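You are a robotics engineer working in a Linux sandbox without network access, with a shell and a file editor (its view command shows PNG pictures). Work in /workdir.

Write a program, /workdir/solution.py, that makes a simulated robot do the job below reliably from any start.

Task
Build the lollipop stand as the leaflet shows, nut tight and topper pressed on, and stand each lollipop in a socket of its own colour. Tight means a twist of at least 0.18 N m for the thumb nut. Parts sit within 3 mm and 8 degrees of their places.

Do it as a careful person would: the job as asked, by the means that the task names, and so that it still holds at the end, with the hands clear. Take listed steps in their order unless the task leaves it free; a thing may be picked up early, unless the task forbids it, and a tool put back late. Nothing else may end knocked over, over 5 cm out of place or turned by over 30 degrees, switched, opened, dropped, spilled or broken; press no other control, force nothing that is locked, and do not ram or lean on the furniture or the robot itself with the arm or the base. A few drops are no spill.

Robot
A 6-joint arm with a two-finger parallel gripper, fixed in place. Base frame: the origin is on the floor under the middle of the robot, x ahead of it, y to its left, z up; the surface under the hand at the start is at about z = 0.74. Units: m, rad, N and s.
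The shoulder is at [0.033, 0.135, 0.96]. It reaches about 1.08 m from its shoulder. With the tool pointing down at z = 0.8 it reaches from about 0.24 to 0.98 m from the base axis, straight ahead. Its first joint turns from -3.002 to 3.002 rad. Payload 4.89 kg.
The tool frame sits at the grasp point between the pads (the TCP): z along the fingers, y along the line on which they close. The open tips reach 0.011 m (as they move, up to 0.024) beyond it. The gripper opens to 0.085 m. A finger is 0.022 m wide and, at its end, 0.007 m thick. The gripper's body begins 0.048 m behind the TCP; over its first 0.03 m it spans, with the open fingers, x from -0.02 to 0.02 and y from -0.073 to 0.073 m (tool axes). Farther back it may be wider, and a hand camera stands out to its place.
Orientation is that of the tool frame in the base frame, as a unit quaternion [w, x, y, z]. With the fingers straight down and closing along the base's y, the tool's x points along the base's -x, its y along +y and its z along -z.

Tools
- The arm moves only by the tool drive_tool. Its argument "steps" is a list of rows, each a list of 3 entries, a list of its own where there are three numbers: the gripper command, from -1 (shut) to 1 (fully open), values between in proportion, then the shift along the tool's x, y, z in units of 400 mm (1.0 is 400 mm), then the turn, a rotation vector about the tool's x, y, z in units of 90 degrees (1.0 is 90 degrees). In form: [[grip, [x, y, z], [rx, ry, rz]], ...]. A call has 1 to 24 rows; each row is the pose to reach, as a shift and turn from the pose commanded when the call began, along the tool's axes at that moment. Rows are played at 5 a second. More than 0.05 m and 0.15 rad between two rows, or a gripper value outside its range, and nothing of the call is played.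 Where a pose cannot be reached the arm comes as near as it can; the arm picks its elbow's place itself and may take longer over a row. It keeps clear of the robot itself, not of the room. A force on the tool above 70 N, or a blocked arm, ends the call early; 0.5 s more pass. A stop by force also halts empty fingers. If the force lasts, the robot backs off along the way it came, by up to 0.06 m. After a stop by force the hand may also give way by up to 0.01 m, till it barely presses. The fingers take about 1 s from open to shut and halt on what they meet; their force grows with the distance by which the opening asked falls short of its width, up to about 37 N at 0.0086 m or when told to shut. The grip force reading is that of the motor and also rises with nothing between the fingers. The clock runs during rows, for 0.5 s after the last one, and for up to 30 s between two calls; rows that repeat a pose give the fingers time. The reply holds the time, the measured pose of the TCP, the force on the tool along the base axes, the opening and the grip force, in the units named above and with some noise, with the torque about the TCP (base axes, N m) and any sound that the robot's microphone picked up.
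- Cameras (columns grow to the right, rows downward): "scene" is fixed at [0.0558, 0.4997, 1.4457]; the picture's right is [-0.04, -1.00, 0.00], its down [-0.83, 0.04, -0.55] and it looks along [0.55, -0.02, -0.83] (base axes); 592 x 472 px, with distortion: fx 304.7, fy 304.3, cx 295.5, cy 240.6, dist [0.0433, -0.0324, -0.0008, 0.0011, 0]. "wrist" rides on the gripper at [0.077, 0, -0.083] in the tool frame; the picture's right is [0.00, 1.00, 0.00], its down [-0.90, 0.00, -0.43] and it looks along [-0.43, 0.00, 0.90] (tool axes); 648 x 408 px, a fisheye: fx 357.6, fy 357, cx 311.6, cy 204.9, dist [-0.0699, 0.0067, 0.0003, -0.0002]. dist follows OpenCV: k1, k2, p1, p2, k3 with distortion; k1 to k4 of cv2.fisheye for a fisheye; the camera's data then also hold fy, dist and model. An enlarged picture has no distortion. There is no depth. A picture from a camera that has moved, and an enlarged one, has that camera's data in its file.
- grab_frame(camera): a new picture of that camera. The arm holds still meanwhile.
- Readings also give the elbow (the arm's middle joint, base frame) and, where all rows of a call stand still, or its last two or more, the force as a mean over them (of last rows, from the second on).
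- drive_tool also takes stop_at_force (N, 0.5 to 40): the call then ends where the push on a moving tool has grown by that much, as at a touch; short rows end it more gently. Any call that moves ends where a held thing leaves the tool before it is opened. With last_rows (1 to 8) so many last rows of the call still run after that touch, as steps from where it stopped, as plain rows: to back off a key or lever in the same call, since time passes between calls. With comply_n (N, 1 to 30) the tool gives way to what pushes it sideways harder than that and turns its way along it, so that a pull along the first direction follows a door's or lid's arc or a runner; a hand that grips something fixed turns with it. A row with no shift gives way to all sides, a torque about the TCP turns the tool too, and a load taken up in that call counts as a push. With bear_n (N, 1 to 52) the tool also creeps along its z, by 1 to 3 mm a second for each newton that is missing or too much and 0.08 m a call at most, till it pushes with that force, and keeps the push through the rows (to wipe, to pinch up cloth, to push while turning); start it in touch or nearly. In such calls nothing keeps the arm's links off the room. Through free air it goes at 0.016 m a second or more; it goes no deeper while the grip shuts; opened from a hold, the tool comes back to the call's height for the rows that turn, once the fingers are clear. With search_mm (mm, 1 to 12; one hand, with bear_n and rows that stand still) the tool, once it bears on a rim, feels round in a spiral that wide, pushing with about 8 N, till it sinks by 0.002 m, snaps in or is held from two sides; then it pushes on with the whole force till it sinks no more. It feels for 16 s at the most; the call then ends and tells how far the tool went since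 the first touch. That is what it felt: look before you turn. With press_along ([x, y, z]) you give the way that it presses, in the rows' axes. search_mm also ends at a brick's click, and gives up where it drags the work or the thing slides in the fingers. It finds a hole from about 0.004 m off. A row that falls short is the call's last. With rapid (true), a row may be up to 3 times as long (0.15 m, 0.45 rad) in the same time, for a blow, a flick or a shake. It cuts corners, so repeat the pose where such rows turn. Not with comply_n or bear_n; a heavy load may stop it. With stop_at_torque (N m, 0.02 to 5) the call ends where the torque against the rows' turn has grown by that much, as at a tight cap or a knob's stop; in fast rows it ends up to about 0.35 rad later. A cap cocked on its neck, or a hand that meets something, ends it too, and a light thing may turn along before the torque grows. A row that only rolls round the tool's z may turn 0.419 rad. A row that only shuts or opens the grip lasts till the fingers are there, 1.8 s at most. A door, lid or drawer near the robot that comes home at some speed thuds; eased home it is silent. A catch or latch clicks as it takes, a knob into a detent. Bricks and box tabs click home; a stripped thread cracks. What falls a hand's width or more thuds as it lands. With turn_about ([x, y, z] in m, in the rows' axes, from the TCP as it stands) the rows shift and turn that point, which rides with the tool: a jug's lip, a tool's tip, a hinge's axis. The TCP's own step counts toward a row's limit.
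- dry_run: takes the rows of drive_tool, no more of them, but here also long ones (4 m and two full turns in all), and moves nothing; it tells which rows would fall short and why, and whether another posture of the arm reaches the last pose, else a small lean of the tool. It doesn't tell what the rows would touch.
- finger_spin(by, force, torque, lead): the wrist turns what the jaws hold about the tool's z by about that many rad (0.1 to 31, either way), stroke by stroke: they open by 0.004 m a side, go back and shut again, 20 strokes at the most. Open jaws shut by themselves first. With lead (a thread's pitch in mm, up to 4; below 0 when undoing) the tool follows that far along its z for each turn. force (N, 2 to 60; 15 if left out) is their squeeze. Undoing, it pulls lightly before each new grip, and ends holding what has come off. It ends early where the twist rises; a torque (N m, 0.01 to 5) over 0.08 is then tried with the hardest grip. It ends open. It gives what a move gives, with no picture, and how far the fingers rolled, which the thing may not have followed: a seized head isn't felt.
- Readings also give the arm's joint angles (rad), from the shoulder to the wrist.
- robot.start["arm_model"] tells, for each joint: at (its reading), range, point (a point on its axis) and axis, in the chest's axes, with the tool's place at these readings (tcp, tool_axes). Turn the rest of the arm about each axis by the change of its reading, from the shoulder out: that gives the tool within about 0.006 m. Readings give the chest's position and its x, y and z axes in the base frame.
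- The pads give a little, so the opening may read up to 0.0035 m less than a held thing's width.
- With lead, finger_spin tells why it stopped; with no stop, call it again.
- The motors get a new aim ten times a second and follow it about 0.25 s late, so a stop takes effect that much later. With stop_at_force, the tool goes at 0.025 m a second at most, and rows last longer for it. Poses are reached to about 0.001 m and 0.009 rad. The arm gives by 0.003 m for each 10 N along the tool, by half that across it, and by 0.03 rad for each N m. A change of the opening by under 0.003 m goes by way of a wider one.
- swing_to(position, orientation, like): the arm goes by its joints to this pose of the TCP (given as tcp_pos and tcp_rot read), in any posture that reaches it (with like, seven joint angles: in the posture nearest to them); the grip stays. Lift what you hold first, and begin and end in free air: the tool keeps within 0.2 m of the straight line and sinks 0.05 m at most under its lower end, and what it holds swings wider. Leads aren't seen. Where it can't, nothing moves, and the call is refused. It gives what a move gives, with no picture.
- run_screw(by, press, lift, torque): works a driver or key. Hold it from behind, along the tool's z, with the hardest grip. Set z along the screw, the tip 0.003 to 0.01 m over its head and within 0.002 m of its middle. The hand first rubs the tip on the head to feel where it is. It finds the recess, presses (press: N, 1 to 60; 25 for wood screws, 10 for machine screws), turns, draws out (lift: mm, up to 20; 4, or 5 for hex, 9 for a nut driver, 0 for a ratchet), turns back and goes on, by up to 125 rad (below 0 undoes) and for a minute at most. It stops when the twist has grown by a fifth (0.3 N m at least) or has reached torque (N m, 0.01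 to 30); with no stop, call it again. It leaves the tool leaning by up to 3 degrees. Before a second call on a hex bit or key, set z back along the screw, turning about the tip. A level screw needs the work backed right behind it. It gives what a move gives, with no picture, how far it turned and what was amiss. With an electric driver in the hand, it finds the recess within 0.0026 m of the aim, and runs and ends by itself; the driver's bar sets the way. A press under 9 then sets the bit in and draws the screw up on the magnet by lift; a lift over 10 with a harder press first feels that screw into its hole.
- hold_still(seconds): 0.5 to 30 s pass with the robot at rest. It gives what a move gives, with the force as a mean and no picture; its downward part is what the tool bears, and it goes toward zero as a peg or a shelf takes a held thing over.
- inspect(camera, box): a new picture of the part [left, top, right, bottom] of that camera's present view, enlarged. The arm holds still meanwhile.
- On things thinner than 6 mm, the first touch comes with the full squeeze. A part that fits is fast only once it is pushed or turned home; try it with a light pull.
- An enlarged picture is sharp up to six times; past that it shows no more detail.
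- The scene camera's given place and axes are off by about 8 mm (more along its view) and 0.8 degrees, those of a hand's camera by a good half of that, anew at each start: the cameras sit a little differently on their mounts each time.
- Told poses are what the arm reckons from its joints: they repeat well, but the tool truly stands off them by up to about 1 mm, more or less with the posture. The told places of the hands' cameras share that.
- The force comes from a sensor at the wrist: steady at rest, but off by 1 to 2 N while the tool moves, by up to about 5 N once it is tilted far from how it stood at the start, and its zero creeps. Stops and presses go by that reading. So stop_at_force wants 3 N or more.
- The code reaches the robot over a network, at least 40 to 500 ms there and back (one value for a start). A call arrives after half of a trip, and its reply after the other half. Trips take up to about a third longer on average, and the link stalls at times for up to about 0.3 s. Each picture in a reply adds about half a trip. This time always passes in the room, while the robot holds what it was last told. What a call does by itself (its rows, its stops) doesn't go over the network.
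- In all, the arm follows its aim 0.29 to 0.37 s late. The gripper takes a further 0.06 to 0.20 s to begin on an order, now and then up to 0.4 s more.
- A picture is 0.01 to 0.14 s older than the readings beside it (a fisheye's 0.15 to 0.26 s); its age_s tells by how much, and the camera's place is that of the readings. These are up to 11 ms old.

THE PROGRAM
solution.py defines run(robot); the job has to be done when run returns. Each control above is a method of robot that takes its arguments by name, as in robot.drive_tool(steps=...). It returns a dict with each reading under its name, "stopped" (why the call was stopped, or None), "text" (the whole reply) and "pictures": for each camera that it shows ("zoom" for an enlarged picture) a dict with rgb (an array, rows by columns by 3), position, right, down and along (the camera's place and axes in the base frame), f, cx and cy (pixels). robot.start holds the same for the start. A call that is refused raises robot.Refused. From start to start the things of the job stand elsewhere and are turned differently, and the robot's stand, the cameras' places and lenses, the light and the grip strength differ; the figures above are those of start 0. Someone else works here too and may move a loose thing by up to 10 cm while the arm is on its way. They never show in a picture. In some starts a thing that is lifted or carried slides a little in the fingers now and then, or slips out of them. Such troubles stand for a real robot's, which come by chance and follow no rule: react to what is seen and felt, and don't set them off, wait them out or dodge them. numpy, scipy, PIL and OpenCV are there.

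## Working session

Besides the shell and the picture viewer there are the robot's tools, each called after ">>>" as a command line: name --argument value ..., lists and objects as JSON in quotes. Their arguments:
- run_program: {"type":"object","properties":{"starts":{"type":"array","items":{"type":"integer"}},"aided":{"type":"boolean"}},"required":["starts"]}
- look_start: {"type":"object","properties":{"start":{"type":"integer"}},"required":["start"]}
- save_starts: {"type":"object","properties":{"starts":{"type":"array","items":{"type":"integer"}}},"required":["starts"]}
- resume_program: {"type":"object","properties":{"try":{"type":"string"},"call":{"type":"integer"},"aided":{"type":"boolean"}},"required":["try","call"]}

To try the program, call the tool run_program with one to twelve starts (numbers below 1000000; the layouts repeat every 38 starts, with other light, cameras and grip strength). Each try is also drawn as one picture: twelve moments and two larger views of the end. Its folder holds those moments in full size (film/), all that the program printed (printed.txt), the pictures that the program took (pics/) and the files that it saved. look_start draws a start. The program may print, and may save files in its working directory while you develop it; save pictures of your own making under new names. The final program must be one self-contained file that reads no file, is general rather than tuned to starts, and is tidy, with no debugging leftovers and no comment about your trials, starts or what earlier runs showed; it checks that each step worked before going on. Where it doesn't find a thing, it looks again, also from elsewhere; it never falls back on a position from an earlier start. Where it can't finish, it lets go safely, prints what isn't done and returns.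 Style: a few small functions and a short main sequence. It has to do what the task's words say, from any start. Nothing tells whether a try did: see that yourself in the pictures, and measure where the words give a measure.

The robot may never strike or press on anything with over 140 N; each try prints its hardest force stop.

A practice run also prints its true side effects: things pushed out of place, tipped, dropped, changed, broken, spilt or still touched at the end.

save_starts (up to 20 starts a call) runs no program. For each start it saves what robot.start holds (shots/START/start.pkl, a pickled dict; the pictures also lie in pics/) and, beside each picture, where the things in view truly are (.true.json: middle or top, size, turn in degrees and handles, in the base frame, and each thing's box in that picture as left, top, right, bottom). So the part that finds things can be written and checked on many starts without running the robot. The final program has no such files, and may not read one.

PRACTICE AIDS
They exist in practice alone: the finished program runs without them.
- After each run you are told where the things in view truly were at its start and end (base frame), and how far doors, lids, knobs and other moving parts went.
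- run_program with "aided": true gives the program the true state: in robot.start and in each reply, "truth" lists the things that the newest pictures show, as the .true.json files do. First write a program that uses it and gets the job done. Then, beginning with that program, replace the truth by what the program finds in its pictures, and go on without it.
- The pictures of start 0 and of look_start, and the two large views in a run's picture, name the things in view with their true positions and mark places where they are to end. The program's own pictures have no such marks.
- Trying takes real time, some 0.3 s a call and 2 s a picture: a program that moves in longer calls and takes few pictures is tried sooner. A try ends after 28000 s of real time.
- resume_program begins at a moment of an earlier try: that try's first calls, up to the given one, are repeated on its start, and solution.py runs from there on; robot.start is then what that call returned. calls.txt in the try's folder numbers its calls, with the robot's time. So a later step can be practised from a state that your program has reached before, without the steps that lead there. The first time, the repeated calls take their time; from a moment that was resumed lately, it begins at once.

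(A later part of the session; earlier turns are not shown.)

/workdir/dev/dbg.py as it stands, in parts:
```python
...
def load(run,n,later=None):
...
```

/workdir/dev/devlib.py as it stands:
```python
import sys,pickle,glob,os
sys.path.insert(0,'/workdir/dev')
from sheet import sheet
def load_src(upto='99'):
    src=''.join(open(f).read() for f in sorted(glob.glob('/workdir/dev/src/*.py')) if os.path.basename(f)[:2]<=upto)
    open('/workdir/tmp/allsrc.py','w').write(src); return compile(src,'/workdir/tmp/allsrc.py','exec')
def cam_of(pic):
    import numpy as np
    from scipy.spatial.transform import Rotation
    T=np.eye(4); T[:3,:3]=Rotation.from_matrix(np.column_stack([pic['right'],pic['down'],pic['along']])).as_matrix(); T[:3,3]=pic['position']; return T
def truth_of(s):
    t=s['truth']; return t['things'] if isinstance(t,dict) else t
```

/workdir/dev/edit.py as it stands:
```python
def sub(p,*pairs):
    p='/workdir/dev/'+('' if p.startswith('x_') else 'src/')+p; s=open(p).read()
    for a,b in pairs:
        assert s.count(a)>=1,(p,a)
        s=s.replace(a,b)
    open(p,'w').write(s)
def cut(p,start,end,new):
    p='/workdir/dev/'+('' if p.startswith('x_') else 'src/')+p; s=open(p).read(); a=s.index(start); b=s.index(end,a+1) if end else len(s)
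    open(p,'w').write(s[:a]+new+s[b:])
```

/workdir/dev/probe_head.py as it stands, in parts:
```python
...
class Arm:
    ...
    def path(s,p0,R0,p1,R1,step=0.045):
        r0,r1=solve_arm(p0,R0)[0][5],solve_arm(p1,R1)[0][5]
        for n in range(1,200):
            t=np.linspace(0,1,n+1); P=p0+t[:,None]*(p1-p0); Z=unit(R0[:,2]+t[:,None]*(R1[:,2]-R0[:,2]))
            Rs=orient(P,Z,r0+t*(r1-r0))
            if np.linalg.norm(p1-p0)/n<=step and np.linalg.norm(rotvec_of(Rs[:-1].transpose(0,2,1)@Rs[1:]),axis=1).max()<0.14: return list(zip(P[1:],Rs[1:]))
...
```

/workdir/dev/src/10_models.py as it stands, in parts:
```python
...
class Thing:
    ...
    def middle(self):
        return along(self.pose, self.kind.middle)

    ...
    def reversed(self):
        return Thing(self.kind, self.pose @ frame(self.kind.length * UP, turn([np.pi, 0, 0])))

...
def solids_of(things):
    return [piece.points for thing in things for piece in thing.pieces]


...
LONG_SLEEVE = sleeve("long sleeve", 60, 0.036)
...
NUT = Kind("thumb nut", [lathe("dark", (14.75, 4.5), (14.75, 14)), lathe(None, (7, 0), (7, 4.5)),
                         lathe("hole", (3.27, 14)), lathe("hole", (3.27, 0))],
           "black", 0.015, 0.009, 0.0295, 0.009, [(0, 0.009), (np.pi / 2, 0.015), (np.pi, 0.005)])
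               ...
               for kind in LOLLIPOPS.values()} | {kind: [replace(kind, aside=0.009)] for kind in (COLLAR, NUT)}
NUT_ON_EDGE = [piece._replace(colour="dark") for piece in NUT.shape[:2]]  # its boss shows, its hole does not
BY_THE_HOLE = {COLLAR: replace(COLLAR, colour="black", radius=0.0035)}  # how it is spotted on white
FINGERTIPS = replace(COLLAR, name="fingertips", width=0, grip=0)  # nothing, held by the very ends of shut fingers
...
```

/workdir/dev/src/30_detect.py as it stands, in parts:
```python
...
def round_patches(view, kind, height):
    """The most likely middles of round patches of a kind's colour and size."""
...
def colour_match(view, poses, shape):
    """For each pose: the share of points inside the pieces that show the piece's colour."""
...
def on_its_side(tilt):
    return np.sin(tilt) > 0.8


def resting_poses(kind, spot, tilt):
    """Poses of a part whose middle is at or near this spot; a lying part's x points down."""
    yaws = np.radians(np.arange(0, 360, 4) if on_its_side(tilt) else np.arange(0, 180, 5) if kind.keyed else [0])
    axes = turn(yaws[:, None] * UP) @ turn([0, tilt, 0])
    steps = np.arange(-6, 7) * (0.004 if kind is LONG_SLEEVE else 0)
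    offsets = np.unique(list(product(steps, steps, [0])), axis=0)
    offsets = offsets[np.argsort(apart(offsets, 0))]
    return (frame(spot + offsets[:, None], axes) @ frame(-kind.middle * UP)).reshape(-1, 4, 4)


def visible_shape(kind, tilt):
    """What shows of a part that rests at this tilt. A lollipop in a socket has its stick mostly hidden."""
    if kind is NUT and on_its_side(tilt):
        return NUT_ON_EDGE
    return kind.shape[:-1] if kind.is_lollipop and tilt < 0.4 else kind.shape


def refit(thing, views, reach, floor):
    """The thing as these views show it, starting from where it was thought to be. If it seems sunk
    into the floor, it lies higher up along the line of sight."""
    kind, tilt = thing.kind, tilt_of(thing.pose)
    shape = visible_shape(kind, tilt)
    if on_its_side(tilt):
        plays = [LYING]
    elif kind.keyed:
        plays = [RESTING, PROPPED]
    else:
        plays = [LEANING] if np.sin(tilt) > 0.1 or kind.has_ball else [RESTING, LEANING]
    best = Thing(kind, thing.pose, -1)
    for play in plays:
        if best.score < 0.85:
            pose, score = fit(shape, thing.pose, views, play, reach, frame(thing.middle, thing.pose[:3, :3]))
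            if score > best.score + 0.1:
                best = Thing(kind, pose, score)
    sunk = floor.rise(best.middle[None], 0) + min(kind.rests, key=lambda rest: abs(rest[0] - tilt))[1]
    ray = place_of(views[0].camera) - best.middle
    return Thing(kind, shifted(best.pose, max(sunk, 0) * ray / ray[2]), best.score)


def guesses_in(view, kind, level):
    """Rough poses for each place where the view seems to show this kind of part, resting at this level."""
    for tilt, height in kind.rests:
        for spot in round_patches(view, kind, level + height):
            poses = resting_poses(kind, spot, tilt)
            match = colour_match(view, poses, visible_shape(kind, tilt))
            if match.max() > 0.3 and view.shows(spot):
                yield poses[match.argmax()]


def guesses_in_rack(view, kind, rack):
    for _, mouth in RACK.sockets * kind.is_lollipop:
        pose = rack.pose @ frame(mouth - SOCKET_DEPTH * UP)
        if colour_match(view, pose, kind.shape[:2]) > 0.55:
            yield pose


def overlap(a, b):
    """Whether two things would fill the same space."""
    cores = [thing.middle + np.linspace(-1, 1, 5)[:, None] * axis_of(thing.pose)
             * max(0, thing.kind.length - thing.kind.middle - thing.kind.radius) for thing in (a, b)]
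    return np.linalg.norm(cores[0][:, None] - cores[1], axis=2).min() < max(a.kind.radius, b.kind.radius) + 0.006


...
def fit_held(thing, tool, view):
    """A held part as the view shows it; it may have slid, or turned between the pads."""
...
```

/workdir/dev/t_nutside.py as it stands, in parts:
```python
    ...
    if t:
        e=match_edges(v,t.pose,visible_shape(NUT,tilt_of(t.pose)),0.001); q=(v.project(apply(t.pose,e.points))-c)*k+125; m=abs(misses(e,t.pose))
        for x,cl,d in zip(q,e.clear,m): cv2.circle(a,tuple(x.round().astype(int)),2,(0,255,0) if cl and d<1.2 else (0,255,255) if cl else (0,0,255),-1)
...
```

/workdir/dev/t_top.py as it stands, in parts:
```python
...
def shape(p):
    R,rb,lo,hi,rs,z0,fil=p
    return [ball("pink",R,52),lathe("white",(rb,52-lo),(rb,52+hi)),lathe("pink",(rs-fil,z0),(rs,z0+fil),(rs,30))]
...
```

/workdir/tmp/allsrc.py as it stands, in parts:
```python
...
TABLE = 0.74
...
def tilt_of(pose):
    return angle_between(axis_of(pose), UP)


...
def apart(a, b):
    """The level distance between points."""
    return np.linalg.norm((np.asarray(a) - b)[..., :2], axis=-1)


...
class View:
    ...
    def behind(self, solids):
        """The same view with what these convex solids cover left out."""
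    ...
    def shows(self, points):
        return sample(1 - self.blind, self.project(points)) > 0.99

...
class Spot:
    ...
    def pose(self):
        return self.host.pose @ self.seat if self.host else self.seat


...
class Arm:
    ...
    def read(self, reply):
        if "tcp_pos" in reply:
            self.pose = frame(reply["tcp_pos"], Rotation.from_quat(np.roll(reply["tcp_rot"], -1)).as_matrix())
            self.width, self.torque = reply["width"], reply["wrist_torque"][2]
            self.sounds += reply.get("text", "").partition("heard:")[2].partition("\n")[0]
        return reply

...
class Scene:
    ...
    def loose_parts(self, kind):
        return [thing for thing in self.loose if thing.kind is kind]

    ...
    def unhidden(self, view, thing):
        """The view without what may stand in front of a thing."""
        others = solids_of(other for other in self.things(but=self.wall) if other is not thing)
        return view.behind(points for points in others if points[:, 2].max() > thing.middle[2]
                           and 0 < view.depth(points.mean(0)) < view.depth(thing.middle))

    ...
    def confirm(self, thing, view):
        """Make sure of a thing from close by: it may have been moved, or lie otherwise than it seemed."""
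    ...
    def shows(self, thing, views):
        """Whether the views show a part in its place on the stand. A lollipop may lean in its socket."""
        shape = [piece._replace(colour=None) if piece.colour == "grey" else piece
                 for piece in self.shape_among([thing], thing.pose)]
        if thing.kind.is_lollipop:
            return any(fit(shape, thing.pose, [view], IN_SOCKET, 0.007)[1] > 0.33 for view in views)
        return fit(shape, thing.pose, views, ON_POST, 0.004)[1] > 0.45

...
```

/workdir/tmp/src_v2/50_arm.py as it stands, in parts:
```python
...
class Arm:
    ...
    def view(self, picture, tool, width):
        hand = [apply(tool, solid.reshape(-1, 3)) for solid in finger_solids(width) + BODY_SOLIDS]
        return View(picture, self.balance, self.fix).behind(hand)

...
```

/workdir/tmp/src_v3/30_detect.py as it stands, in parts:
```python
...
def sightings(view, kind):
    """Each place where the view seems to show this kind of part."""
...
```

View /workdir/tmp/a.png

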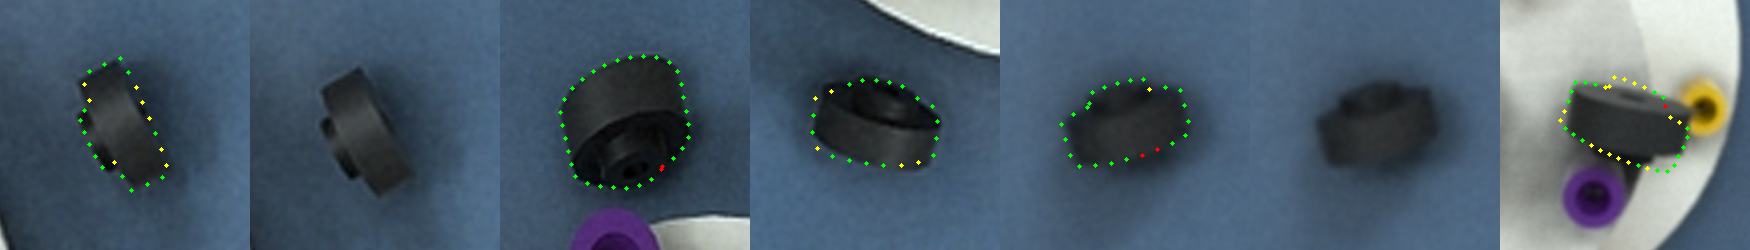

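```bash
cd /workdir/dev; python3 - <<'EOF'
from edit import *
sub('10_models.py',('NUT_ON_EDGE = [piece._replace(colour="dark") for piece in NUT.shape[:2]]  # its boss shows, its hole does not\n',
 'NUT_ON_EDGE = replace(NUT, shape=[piece._replace(colour="dark") for piece in NUT.shape[:2]], radius=0.011)\n'))
cut('30_detect.py','def visible_shape','def refit','''def as_seen(kind, tilt):
    """How a part looks at this tilt: a socket hides most of a stick; a nut on edge shows its boss, not its hole."""
    if kind.is_lollipop and tilt < 0.4:
        return replace(kind, shape=kind.shape[:-1])
    return NUT_ON_EDGE if kind is NUT and on_its_side(tilt) else kind


''')
sub('30_detect.py',('shape = visible_shape(kind, tilt)','shape = as_seen(kind, tilt).shape'),
('colour_match(view, poses, visible_shape(kind, tilt))','colour_match(view, poses, as_seen(kind, tilt).shape)'),
('round_patches(view, kind, level + height)','round_patches(view, as_seen(kind, tilt), level + height)'),
('(0.004 if kind is LONG_SLEEVE else 0)','(0.004 if kind is LONG_SLEEVE else 0.001 if kind is NUT and on_its_side(tilt) else 0)'))
EOF
sed -i 's/visible_shape(NUT,tilt_of(t.pose))/as_seen(NUT,tilt_of(t.pose)).shape/' t_nutside.py; time python3 t_nutside.py
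```

```text
043_start1500 12 [(array([408.6, 462.5, 755. ]), 90, 80, 0.68)]
043_start1500 15 [(array([408.7, 462.5, 755. ]), 90, 84, 0.68)]
043_start1500 11 []
043_start1500 8 [(array([408.8, 462.9, 755. ]), 90, 95, 0.64)]
041_start1601 92 [(array([548.2, 138.4, 755. ]), 90, 16, 0.84)]
041_start1601 104 [(array([548.1, 138.1, 755. ]), 90, 16, 0.76)]
041_start1601 83 [(array([550. , 420.5, 890.7]), 90, 6, 0.54)]
real	0m2.950s
user	0m2.865s
sys	0m0.209s
```

View /workdir/tmp/a.png

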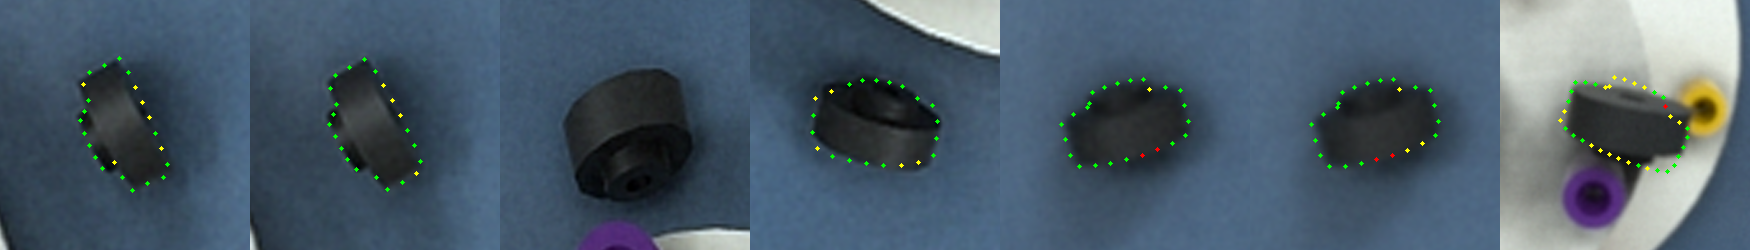

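```bash
cd /workdir/dev; python3 - <<'EOF'
from edit import *
cut('30_detect.py','def guesses_in(','def guesses_in_rack','''def guesses_in(view, kind, level):
    """Rough poses for each place where the view seems to show this kind of part, resting at this level."""
    for tilt, height in kind.rests:
        looks = as_seen(kind, tilt)
        for spot in round_patches(view, looks, level + height):
            poses = resting_poses(looks, spot, tilt)
            match = colour_match(view, poses, looks.shape)
            if match.max() > 0.3 and view.shows(spot):
                yield poses[match.argmax()]
                if looks is NUT_ON_EDGE:
                    yield Thing(kind, poses[match.argmax()]).reversed.pose


''')
sub('30_detect.py',('(0.004 if kind is LONG_SLEEVE else 0.001 if kind is NUT and on_its_side(tilt) else 0)','{LONG_SLEEVE: 0.004, NUT_ON_EDGE: 0.001}.get(kind, 0)'))
sub('10_models.py',('radius=0.011)','radius=0.0125)'))
EOF
time python3 t_nutside.py; cat > t_nutreg.py <<'EOF'
from dbg import *
import re,time
# all confirm pictures of the nut / collar and the survey pictures: best sighting and false ones
t0=time.time()
for d in sorted(glob.glob('/workdir/runs/042_*')+glob.glob('/workdir/runs/037_*')):
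    run=os.path.basename(d); log=open(d+'/log.txt').read(); out=run
    m=re.search(r'#(\d+) confirm thumb nut s ([\d.]+)',log)
    if not m: continue
    n=int(m[1]); arm,sc,v=load(run,n); t=sc.loose_parts(NUT)[0]
    try: s=refit(t,[v],.008,sc.floor).score; sc.confirm(t,v); out+=f' confirm {m[2]}->{s:.2f} tilt {np.degrees(tilt_of(t.pose)):.0f}'
    except Trouble: out+=' LOST'
    m=re.search(r'#(\d+) hold s \[([\d.]+)',log[m.end():]); arm,sc2,v=load(run,int(m[1])); h=fit_held(Thing(NUT,arm.pose@arm.held.pose),arm.pose,v); out+=f' hold {m[2]}->{h.score:.2f} |'
    for k in range(1,13):
        arm,s3,v=load(run,k,15); v=v.behind(solids_of([s3.leaflet,s3.foot]))
        for x in s3.sightings(v,NUT): out+=f" {'' if apart(x.middle,t.middle)<.02 else 'F'}{x.score:.2f}/{np.degrees(tilt_of(x.pose)):.0f}"
    print(out,flush=True)
print(time.time()-t0)
EOF
python3 t_nutreg.py
```

```text
043_start1500 12 [(array([408.2, 460.4, 755. ]), 90, -108, 0.52)]
043_start1500 15 [(array([408.3, 462.5, 755. ]), 90, 84, 0.72)]
043_start1500 11 [(array([408. , 462.3, 755.1]), 90, 98, 0.52)]
043_start1500 8 [(array([408.8, 462.9, 755. ]), 90, 95, 0.64), (array([408.7, 461.3, 755.2]), 90, -84, 0.6)]
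041_start1601 92 [(array([548.2, 138.5, 755. ]), 90, 15, 0.8), (array([548.4, 138.6, 755.1]), 90, -166, 0.6)]
041_start1601 104 [(array([548.1, 138.1, 755. ]), 90, 16, 0.76)]
041_start1601 83 [(array([549.9, 420.6, 890.8]), 90, 6, 0.57), (array([548.5, 420.7, 890.8]), 90, -166, 0.88)]
037_start1033 confirm 0.97->0.92 tilt 0 hold 1.0->1.00 | 0.93/0 0.76/180 0.96/0 0.96/175 1.00/0 0.77/180 0.97/0 0.56/90 0.59/180
037_start1072 confirm 0.97->1.00 tilt 0 hold 1.0->1.00 | 0.93/0 0.83/171 0.91/0 0.63/180 0.95/0 0.52/90 0.72/180 0.97/0 0.81/175 0.96/0 0.96/178 1.00/0 0.82/177 1.00/0 0.68/180 F0.58/90
037_start760 confirm 0.92->0.84 tilt 0 hold 1.0->1.00 | 0.60/180 0.59/180 0.71/0 0.82/177 0.88/0 0.79/180 1.00/0 0.83/180 0.94/0 0.77/180
037_start799 confirm 0.80->0.79 tilt 0 hold 0.97->0.99 | 0.97/0 0.84/180 0.88/0 0.84/180
037_start916 confirm 0.97->1.00 tilt 0 hold 1.0->1.00 | 1.00/0 0.90/180 1.00/0 1.00/180 1.00/0 0.63/180
037_start955 confirm 0.97->0.98 tilt 0 hold 1.0->1.00 | 0.94/0 0.94/170 0.95/0 0.89/174 0.92/0 0.92/180 1.00/0 1.00/174
037_start994 confirm 0.97->0.92 tilt 0 hold 1.0->1.00 | 0.90/0 0.97/171 0.93/0 0.52/90 0.83/173 0.93/0 0.71/180 0.94/0 0.82/176 0.96/0 1.00/180 1.00/0 0.93/175 1.00/0 0.71/180
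042_start2289 confirm 1.00->1.00 tilt 0 hold 1.0->1.00 | 0.97/0 0.79/180 1.00/0 0.85/180
042_start2292 confirm 0.98->0.97 tilt 0 hold 1.0->1.00 | 0.93/0 0.93/175 1.00/0 1.00/175 1.00/0 0.72/180 F0.52/90
042_start2293 confirm 0.80->0.82 tilt 0 hold 1.0->1.00 | 0.83/0 0.85/180 0.94/0 0.88/173 0.93/0 0.92/176 0.96/0 0.96/174 0.97/0 0.64/180
042_start2296 confirm 0.95->0.98 tilt 0 hold 1.0->1.00 | 0.89/0 0.79/175 0.89/0 0.52/90 0.84/172 0.88/0 0.89/180 1.00/0 0.92/180 0.60/0 0.97/0 0.87/173
042_start2298 confirm 0.94->0.94 tilt 0 hold 1.0->1.00 | 1.00/0 0.64/90 0.70/180 1.00/0 0.65/180 0.96/0 0.74/180 1.00/0 0.85/180 1.00/0 0.85/180 1.00/0 0.60/180
042_start2301 confirm 0.97->0.95 tilt 0 hold 1.0->1.00 | 0.90/0 0.94/171 0.91/0 0.91/172 0.87/0 0.74/174 0.89/0 0.83/180 0.88/0 0.87/174 0.88/0 0.88/180 0.94/0 0.86/175 1.00/0 0.72/180 0.96/0 0.64/180
042_start2308 confirm 0.94->0.97 tilt 0 hold 1.0->1.00 | 0.93/0 0.81/180 0.93/0 0.77/175 1.00/0 1.00/175 0.96/0 0.67/180 0.84/0
042_start2313 confirm 0.93->0.83 tilt 0 hold 0.96->0.96 | 0.93/0 F0.56/0 0.84/180 F0.53/180 1.00/0 1.00/173 1.00/0 1.00/173 1.00/0 0.72/180
63.754257678985596
real	0m2.264s
user	0m2.302s
sys	0m0.164s
```

```bash
cd /workdir; grep -hE "PICK thumb nut" runs/0{27,30,31,32,33,37,42}_*/log.txt | sed -e 's/.*tilt/tilt/' | sort | uniq -c; grep -E "RESEEN thumb" runs/0{27,30,31,32,33,37,42}_*/log.txt | cut -c1-140; cd dev; cat > t_nutflip.py <<'EOF'
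from dbg import *
import re
for d in sorted(glob.glob('/workdir/runs/042_*')+glob.glob('/workdir/runs/037_*')+glob.glob('/workdir/runs/033_*')):
    run=os.path.basename(d); log=open(d+'/log.txt').read(); out=run
    for m in re.finditer(r'#(\d+) confirm thumb nut s ([\d.]+)',log):
        arm,sc,v=load(run,int(m[1])); t=sc.loose_parts(NUT)[0]; v=sc.unhidden(v,t)
        out+=f' [{refit(t,[v],.008,sc.floor).score:.2f}/{np.degrees(tilt_of(t.pose)):.0f}]'+''.join(f" {x.score:.2f}/{np.degrees(tilt_of(x.pose)):.0f}/z{(x.middle[2]-TABLE)*1e3:.0f}" for x in sc.sightings(v,NUT) if overlap(x,t))
    print(out)
EOF
python3 t_nutflip.py
```

```text
     52 tilt 0 goals 1
      2 tilt 1 goals 1
      1 tilt 175 goals 1
      1 tilt 31 goals 1
033_start2 [0.84/0] 0.85/0/z9 0.81/172/z7
033_start27 [0.92/0] 0.95/0/z9 0.84/176/z9
033_start28 [0.87/0] 0.87/0/z9 0.65/167/z5
033_start29 [0.90/0] 0.92/0/z9 0.85/173/z9
033_start34 [0.88/0] 0.91/0/z9 0.79/167/z5
033_start35 [0.90/0] 0.87/0/z9 0.69/167/z7
033_start36 [0.88/0] 0.90/0/z9 0.75/174/z8
033_start37 [0.98/0] 0.98/0/z9 0.86/176/z9
037_start1033 [0.92/0] 0.91/0/z9 0.78/168/z6
037_start1072 [1.00/0] 1.00/0/z9 0.90/177/z10
037_start760 [0.84/0] 0.86/0/z9 0.84/171/z8
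037_start799 [0.79/0] 0.80/0/z9 0.76/173/z9
037_start877
037_start916 [1.00/0] 1.00/0/z9 0.93/177/z9
037_start955 [0.98/0] 0.97/0/z9 0.51/90/z15 0.88/175/z8
037_start994 [0.92/0] 0.92/0/z9 0.83/178/z9
042_start2289 [1.00/0] 1.00/0/z9 0.88/175/z8
042_start2292 [0.97/0] 0.97/0/z9 0.92/171/z8
042_start2293 [0.82/0] 0.83/0/z9 0.79/172/z10
042_start2296 [0.98/0] 0.93/1/z17 0.60/180/z13
042_start2298 [0.94/0] 0.90/0/z9 0.80/176/z9
042_start2301 [0.95/0] 0.97/0/z9 0.90/171/z9
042_start2308 [0.97/0] 0.95/0/z9 0.68/167/z5
042_start2313 [0.83/0] 0.83/0/z9 0.66/166/z6
```

```bash
cd /workdir; ls dev dev/src; cat dev/build.sh; wc -l dev/src/*.py
```

```text
dev:
build.sh
colors.py
dbg.py
devlib.py
edit.py
lg.sh
ortho_scene.py
p2.py
probe_head.py
probe_kin.py
probe_lib.py
sheet.py
src
sum.sh
t_cal.py
t_cal2.py
t_cal3.py
t_chain.py
t_cmd.py
t_conf.py
t_conv.py
t_crop.py
t_det.py
t_dims.py
t_dims2.py
t_end.py
t_env.py
t_far.py
t_far2.py
t_far3.py
t_foot.py
t_foot2.py
t_foot3.py
t_goal.py
t_hand.py
t_hold.py
t_mem.py
t_mix.py
t_nogrip.py
t_nutflip.py
t_nutreg.py
t_nutside.py
t_plan.py
t_post.py
t_post2.py
t_post3.py
t_post4.py
t_prop.py
t_rackmc.py
t_raw.py
t_reach.py
t_rim.py
t_s2.py
t_shows.py
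t_shows2.py
t_shows3.py
t_sight.py
t_sock.py
t_sock2.py
t_sock3.py
t_sock4.py
t_surv.py
t_tier.py
t_tip2.py
t_tipall.py
t_tips.py
t_top.py
t_trap.py
t_why.py
t_x.py
t_zoom.py
x_debug.py
x_probe.py
x_resume.py
x_stress.py
x_survey.py

dev/src:
00_head.py
10_models.py
20_vision.py
30_detect.py
40_plan.py
50_arm.py
55_scene.py
60_job.py
#!/bin/bash
# usage: build.sh [extra files appended]  -> /workdir/solution.py
cd /workdir; cat dev/src/*.py "$@" > solution.py; python3 -m py_compile solution.py && wc -l solution.py
  119 dev/src/00_head.py
  217 dev/src/10_models.py
  197 dev/src/20_vision.py
  264 dev/src/30_detect.py
  253 dev/src/40_plan.py
  115 dev/src/50_arm.py
  255 dev/src/55_scene.py
  496 dev/src/60_job.py
 1916 total
```

```bash
cd /workdir; cat dev/src/00_head.py dev/src/10_models.py
```

```text
"""Build the lollipop stand as the leaflet shows and stand the lollipops in their sockets.

Parts are found with the wrist camera: colours give a first guess and a model of each part is
then fitted to the edges in the pictures. Poses are 4 x 4 matrices in the base frame; a part's
own z runs along its axis, from the end that goes down in the finished stand.
"""
from collections import namedtuple
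from contextlib import suppress
from copy import copy
from dataclasses import dataclass, replace
from functools import lru_cache, reduce
from itertools import product

import cv2
import numpy as np
from numpy.linalg import inv
from scipy.ndimage import maximum_filter1d
from scipy.optimize import least_squares
from scipy.spatial.transform import Rotation

cv2.setNumThreads(1)


class Trouble(Exception):
    """A step did not work."""
    tries = 1  # how many tries it uses up


class DeadEnd(Trouble):
    """A step did not work, and trying again is not likely to help."""
    tries = 4


class NotThere(Trouble):
    """A close look did not show a part where it was thought to be."""


# ---------------------------------------------------------------- geometry

UP = np.array([0.0, 0.0, 1.0])
TABLE = 0.74


def unit(v):
    v = np.asarray(v, float)
    return v / np.maximum(np.linalg.norm(v, axis=-1, keepdims=True), 1e-12)


def heading(angle):
    angle = np.asarray(angle, float)
    return np.stack([np.cos(angle), np.sin(angle), 0 * angle], -1)


def bearing(v):
    return np.arctan2(v[..., 1], v[..., 0])


def angle_between(a, b):
    return np.arccos(np.clip((unit(a) * unit(b)).sum(-1), -1, 1))


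def turn(rotvec):
    return Rotation.from_rotvec(rotvec).as_matrix()


def rotvec_of(matrix):
    return Rotation.from_matrix(matrix).as_rotvec()


def frame(place, axes=np.eye(3)):
    place, axes = np.asarray(place, float), np.asarray(axes, float)
    pose = np.zeros(np.broadcast_shapes(place.shape[:-1], axes.shape[:-2]) + (4, 4))
    pose[..., :3, :3], pose[..., :3, 3], pose[..., 3, 3] = axes, place, 1
    return pose


def place_of(pose):
    return pose[..., :3, 3]


def axis_of(pose):
    return pose[..., :3, 2]


def shifted(pose, by):
    return frame(place_of(pose) + by, pose[..., :3, :3])


def apply(pose, points):
    return np.asarray(points) @ np.swapaxes(pose[..., :3, :3], -1, -2) + pose[..., None, :3, 3]


def along(pose, height):
    """The point at this height on a pose's own z axis."""
    return place_of(pose) + height * axis_of(pose)


def spun(pose, angles):
    """The pose turned about its own axis by each of these angles."""
    return pose @ frame(np.zeros(3), turn(np.multiply.outer(angles, UP)))


def tilt_of(pose):
    return angle_between(axis_of(pose), UP)


def twist(six):
    return frame(six[:3], turn(six[3:]))


def close_to(a, b, distance=0.02):
    """Whether poses are within this distance and 0.3 rad of each other."""
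    alike = (a[..., :3, :3] * b[..., :3, :3]).sum((-1, -2)) > 1 + 2 * np.cos(0.3)
    return alike & (np.linalg.norm(place_of(a) - place_of(b), axis=-1) < distance)


def apart(a, b):
    """The level distance between points."""
    return np.linalg.norm((np.asarray(a) - b)[..., :2], axis=-1)


# ---------------------------------------------------------------- the parts

Piece = namedtuple("Piece", "colour points")  # convex; one without a colour only hides and obstructs


def lathe(colour, *rings, at=(0, 0), sides=40):
    """A round piece from pairs of radius and height. Pieces are given in mm."""
    circle = heading(np.arange(sides) * 2 * np.pi / sides)
    return Piece(colour, np.concatenate([r * circle + [at[0], at[1], h] for r, h in rings]) / 1000)


def ball(colour, radius, height):
    return lathe(colour, *[(radius * np.sin(a), height - radius * np.cos(a)) for a in np.linspace(0.1, 3.04, 17)])


def block(colour, xs, ys, zs):
    return Piece(colour, np.array(list(product(xs, ys, zs))) / 1000)


@dataclass(eq=False)
class Kind:
    name: str
    shape: list
    colour: str = None  # it is first spotted as a round patch of this colour ...
    radius: float = 0  # ... and this radius, ...
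    middle: float = 0  # ... at this height on its axis
    width: float = 0  # between the pads, ...
    grip: float = 0  # ... at this height on its axis
    rests: list = ()  # the tilt of its axis and the height of its middle, for each way in which it may lie
    keyed: bool = False  # its turn about its axis matters, up to half a turn
    sockets: tuple = ()  # colour and mouth of each
    count: int = 1
    aside: float = 0  # how far off its axis the middle of the pads lies

    @property
    def length(self):
        return max(piece.points[:, 2].max() for piece in self.shape)

    @property
    def is_lollipop(self):
        return self.colour in LOLLIPOPS

    @property
    def has_ball(self):
        return self.is_lollipop or self is TOPPER

    @property
    def reversible(self):
        return self in (SHORT_SLEEVE, LONG_SLEEVE, COLLAR)


@dataclass(eq=False)
class Thing:
    kind: Kind
    pose: np.ndarray
    score: float = 1.0

    @property
    def middle(self):
        return along(self.pose, self.kind.middle)

    @property
    def in_socket(self):
        return self.kind.is_lollipop and tilt_of(self.pose) < 0.4

    @property
    def reversed(self):
        return Thing(self.kind, self.pose @ frame(self.kind.length * UP, turn([np.pi, 0, 0])))

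    @property
    def pieces(self):
        return [Piece(piece.colour, apply(self.pose, piece.points)) for piece in self.kind.shape]


def solids_of(things):
    return [piece.points for thing in things for piece in thing.pieces]


def tier(name, radius, ring, first, colours):
    spots = ring * heading(np.radians(first) + np.arange(2 * len(colours)) * np.pi / len(colours))
    shape = [lathe("white", (radius, 0), (radius, 5), sides=96), lathe(None, (16, 5), (16, 30)),
             block("hole", (-7.5, 7.5), (-4.5, 4.5), (30,))]
    shape += [lathe(colour, (7.2, 5), (7.2, 25), at=spot) for colour, spot in zip(2 * colours, spots)]
    return Kind(name, shape, "white", radius / 1000, 0.005, 0.032, 0.021, [(0, 0.005)], keyed=True,
                sockets=tuple(zip(2 * colours, spots / 1000 + 0.025 * UP)))


def sleeve(name, length, grip):
    shape = [lathe("pink", (13.5, 0), (13.5, length)), lathe("hole", (8.5, length))]
    return Kind(name, shape, "pink", 0.0135, length / 2000, 0.027, grip,
                [(0, length / 2000), (np.pi / 2, 0.0135)])


def lollipop(colour):
    shape = [ball(colour, 12.85, 81), lathe(colour, (13.2, 78.7), (13.2, 83.3)), lathe(colour, (4.7, 58), (2.6, 64)),
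             lathe(colour, (2.6, 64), (2.6, 69)), lathe("grey", (1.3, 0), (2, 0.7), (2, 58))]
    return Kind(colour + " lollipop", shape, colour, 0.013, 0.081, 0.027, 0.081, [(1.434, 0.0132)], count=2)


def rack():
    spots = 62 * np.array([(x, y, 0) for y in (-1, 0, 1) for x in (-1.5, -0.5, 0.5, 1.5) if y < 1 or abs(x) < 1])
    shape = [block("wood", (-109, 109), (-79.5, 79.5), (0, 8)), block(None, (-14, 14), (-104, 104), (0, 6))]
    shape += [lathe("white", (6.3, 8), (6.3, 29.5), at=spot) for spot in spots]
    return Kind("rack", shape, sockets=tuple(("white", spot / 1000 + 0.0295 * UP) for spot in spots))


DISC = lathe("pink", (70, 2), (70, 8.5), (69.55, 9.55), (68.5, 10), sides=96)
POST_END = [block("metal", (-7, 7), (-4, 4), (158.5,)), lathe("metal", (3, 160), (3, 193), (2, 194))]
FOOT = Kind("foot", [DISC, block(None, (-7, 7), (-4, 4), (10, 160)), POST_END[1]], "pink", 0.07, 0.01, keyed=True)
SHORT_SLEEVE = sleeve("short sleeve", 22, 0.013)
LONG_SLEEVE = sleeve("long sleeve", 60, 0.036)
LARGE_TIER = tier("large tier", 88, 76, 0, ["red", "yellow", "green"])
SMALL_TIER = tier("small tier", 55, 44, 45, ["purple", "orange"])
COLLAR = Kind("collar", [lathe("metal", (14, 8)), lathe(None, (13, 0), (13, 6)), lathe("hole", (3.5, 8))],
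              "grey", 0.014, 0.004, 0.028, 0.006, [(0, 0.004), (np.pi / 2, 0.014)])
NUT = Kind("thumb nut", [lathe("dark", (14.75, 4.5), (14.75, 14)), lathe(None, (7, 0), (7, 4.5)),
                         lathe("hole", (3.27, 14)), lathe("hole", (3.27, 0))],
           "black", 0.015, 0.009, 0.0295, 0.009, [(0, 0.009), (np.pi / 2, 0.015), (np.pi, 0.005)])
TOPPER = Kind("topper", [ball("pink", 23.85, 52), lathe("white", (25.1, 48), (25.1, 56)),
                         lathe("pink", (8, 0), (8, 30)), lathe("hole", (3.2, 0))],
              "pink", 0.024, 0.052, 0.048, 0.052, [(0, 0.052), (1.24, 0.024), (np.pi, 0.0195)])
LOLLIPOPS = {colour: lollipop(colour) for colour in ("green", "yellow", "red", "orange", "purple")}
STICK_GRIPS = ((0.004, 0.044), (0.004, 0.025), (0.0066, 0.054))  # width and height; the last is at the wrapper's neck
OTHER_GRIPS = {kind: [replace(kind, width=width, grip=grip) for width, grip in STICK_GRIPS]
               for kind in LOLLIPOPS.values()} | {kind: [replace(kind, aside=0.009)] for kind in (COLLAR, NUT)}
NUT_ON_EDGE = replace(NUT, shape=[piece._replace(colour="dark") for piece in NUT.shape[:2]], radius=0.0125)
BY_THE_HOLE = {COLLAR: replace(COLLAR, colour="black", radius=0.0035)}  # how it is spotted on white
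FINGERTIPS = replace(COLLAR, name="fingertips", width=0, grip=0)  # nothing, held by the very ends of shut fingers
RACK = rack()
TRAY = Kind("tray", [block("wood", (-137, 137), (-25.5, 25.5), (0, 8)), block(None, (-160, 160), (-14, 14), (0, 6))]
            + [lathe(None, (7.5, 8), (7.5, 15), at=(x, 0)) for x in range(-110, 111, 55)])
LEAFLET = Kind("leaflet", [Piece("white", np.array([
    (x, 0.097 + side * 0.097 * (1 - rise), 0.266 * rise) for x in (-0.218, 0.218) for side in (-1, 1)
    for rise in (step / 6, (step + 1) / 6)])) for step in range(6)])
WALL = Kind("wall", [block(None, (-2000, 2000), (190, 2000), (0, 1500))])

# The leaflet's order, with the height above the table at which each part comes to rest on the post.
STACK = {SHORT_SLEEVE: 0.018, LARGE_TIER: 0.04, LONG_SLEEVE: 0.07, SMALL_TIER: 0.13, COLLAR: 0.16, NUT: 0.174,
         TOPPER: 0.185}
LOOSE = list(STACK) + list(LOLLIPOPS.values())
NAMED = {kind.name: kind for kind in LOOSE}
POST_TOP, STUD_TOP, NUT_TIGHT, SOCKET_DEPTH = 0.16, 0.194, 0.1675, 0.02


# ---------------------------------------------------------------- the arm and the hand

SHOULDER = np.array([0.06, 0.0, 0.96])
UPPER_ARM, FOREARM, WRIST_SIDE, WRIST_LINK, HAND = 0.425, 0.392, 0.134, 0.100, 0.2418
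FULL_GAP, PAD_HALF = 0.085, 0.011
EYE = np.array([0.077, 0, -0.083])  # the camera in the tool's frame

Posture = namedtuple("Posture", "reach room roll links")


def wrist_axes(place, z):
    """The wrist's centre from the shoulder, the arm's outward direction, and that of the last link."""
    wrist = place - HAND * z - SHOULDER
    pan = bearing(wrist) - np.arcsin(WRIST_SIDE / np.maximum(apart(wrist, 0), WRIST_SIDE))
    return wrist, heading(pan), unit(np.cross(z, heading(pan + np.pi / 2)))


def posture(tool):
    """For a tool pose: how far the arm stretches, how much nearer the tool could come before the elbow
    folds up or meets the robot's body, the last joint's angle, and points along the links."""
    wrist, out, link = wrist_axes(place_of(tool), axis_of(tool))
    bend, side = wrist - WRIST_LINK * link, np.cross(UP, out)
    end = bend - WRIST_SIDE * side
    reach = np.linalg.norm(end, axis=-1, keepdims=True)
    share = np.clip((reach ** 2 + UPPER_ARM ** 2 - FOREARM ** 2) / (2 * reach * UPPER_ARM), -1, 1)
    elbow = UPPER_ARM * (share * unit(end) + np.sqrt(1 - share ** 2) * np.cross(unit(end), side))
    forearm = np.linspace(end, elbow, 14) + 0.007 * side
    links = [wrist + 0.05 * axis_of(tool), wrist, *np.linspace(bend, end, 5), *forearm, elbow + WRIST_SIDE * side]
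    roll = np.arctan2((tool[..., :3, 1] * link).sum(-1), -(tool[..., :3, 0] * link).sum(-1))
    lean = np.arctan2((elbow * out).sum(-1), elbow[..., 2])
    least_lean = np.interp(bearing(out), [0.2, 0.55, 1.2, 2], [-0.7, -0.25, -0.23, 0])
    room = np.min([UPPER_ARM * (lean - least_lean), reach[..., 0] - 0.17, (end * out).sum(-1) - 0.06], 0)
    return Posture(reach[..., 0], room, roll, np.stack(links, -2) + SHOULDER)


def tool_pose(place, z, roll):
    """The tool pose with this direction of the fingers and this angle of the last joint."""
    link = wrist_axes(place, z)[2]
    x = -np.cos(roll)[..., None] * link - np.sin(roll)[..., None] * np.cross(z, link)
    return frame(place, np.stack([x, np.cross(z, x), np.broadcast_to(z, x.shape)], -1))


def tip_reach(gap):
    """How far the fingertips stand out beyond the TCP."""
    return np.sqrt(0.0574 ** 2 - (gap / 2 - 0.0057) ** 2) - 0.033


def loft(*ends):
    """The corners of a solid between two rectangles, each as (x from, x to, y from, y to, z) in mm."""
    return np.array([[[(x, y, end[4]) for y in end[2:4]] for x in end[:2]] for end in ends]) / 1000


def finger_solids(gap):
    y, z = 500 * gap, 1000 * tip_reach(gap)
    cuts = [(-11, 11, y, y + 7.5, z), (-11, 11, y, y + 13, z - 9), (-11, 11, y, y + 14, z - 30),
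            (-11, 11, y, y + 20, z - 38)]
    finger = [loft(a, b) for a, b in zip(cuts, cuts[1:])]
    finger.append(loft((-19.5, 19.5, y + 1, y + 30, z - 39), (-19.5, 19.5, 6, 74, -70)))
    return finger + [solid * [1, -1, 1] for solid in finger]


BODY_SOLIDS = [loft((-20, 20, -70, 70, -62), (-20, 20, -70, 70, -95)),
               loft((-32, 32, -38, 38, -68), (-42, 42, -42, 42, -150)),
               loft((-57, -35, -24, 24, -88), (-57, -35, -24, 24, -135))]
CAMERA_SOLIDS = [loft((63, 103, -17, 17, -76), (63, 103, -17, 17, -118)),
                 loft((35, 70, -9, 9, -88), (35, 70, -9, 9, -112))]


def hand_solids(tool, gap):
    """What the hand may hide from its camera."""
    return [apply(tool, solid.reshape(-1, 3)) for solid in finger_solids(gap) + BODY_SOLIDS]
```

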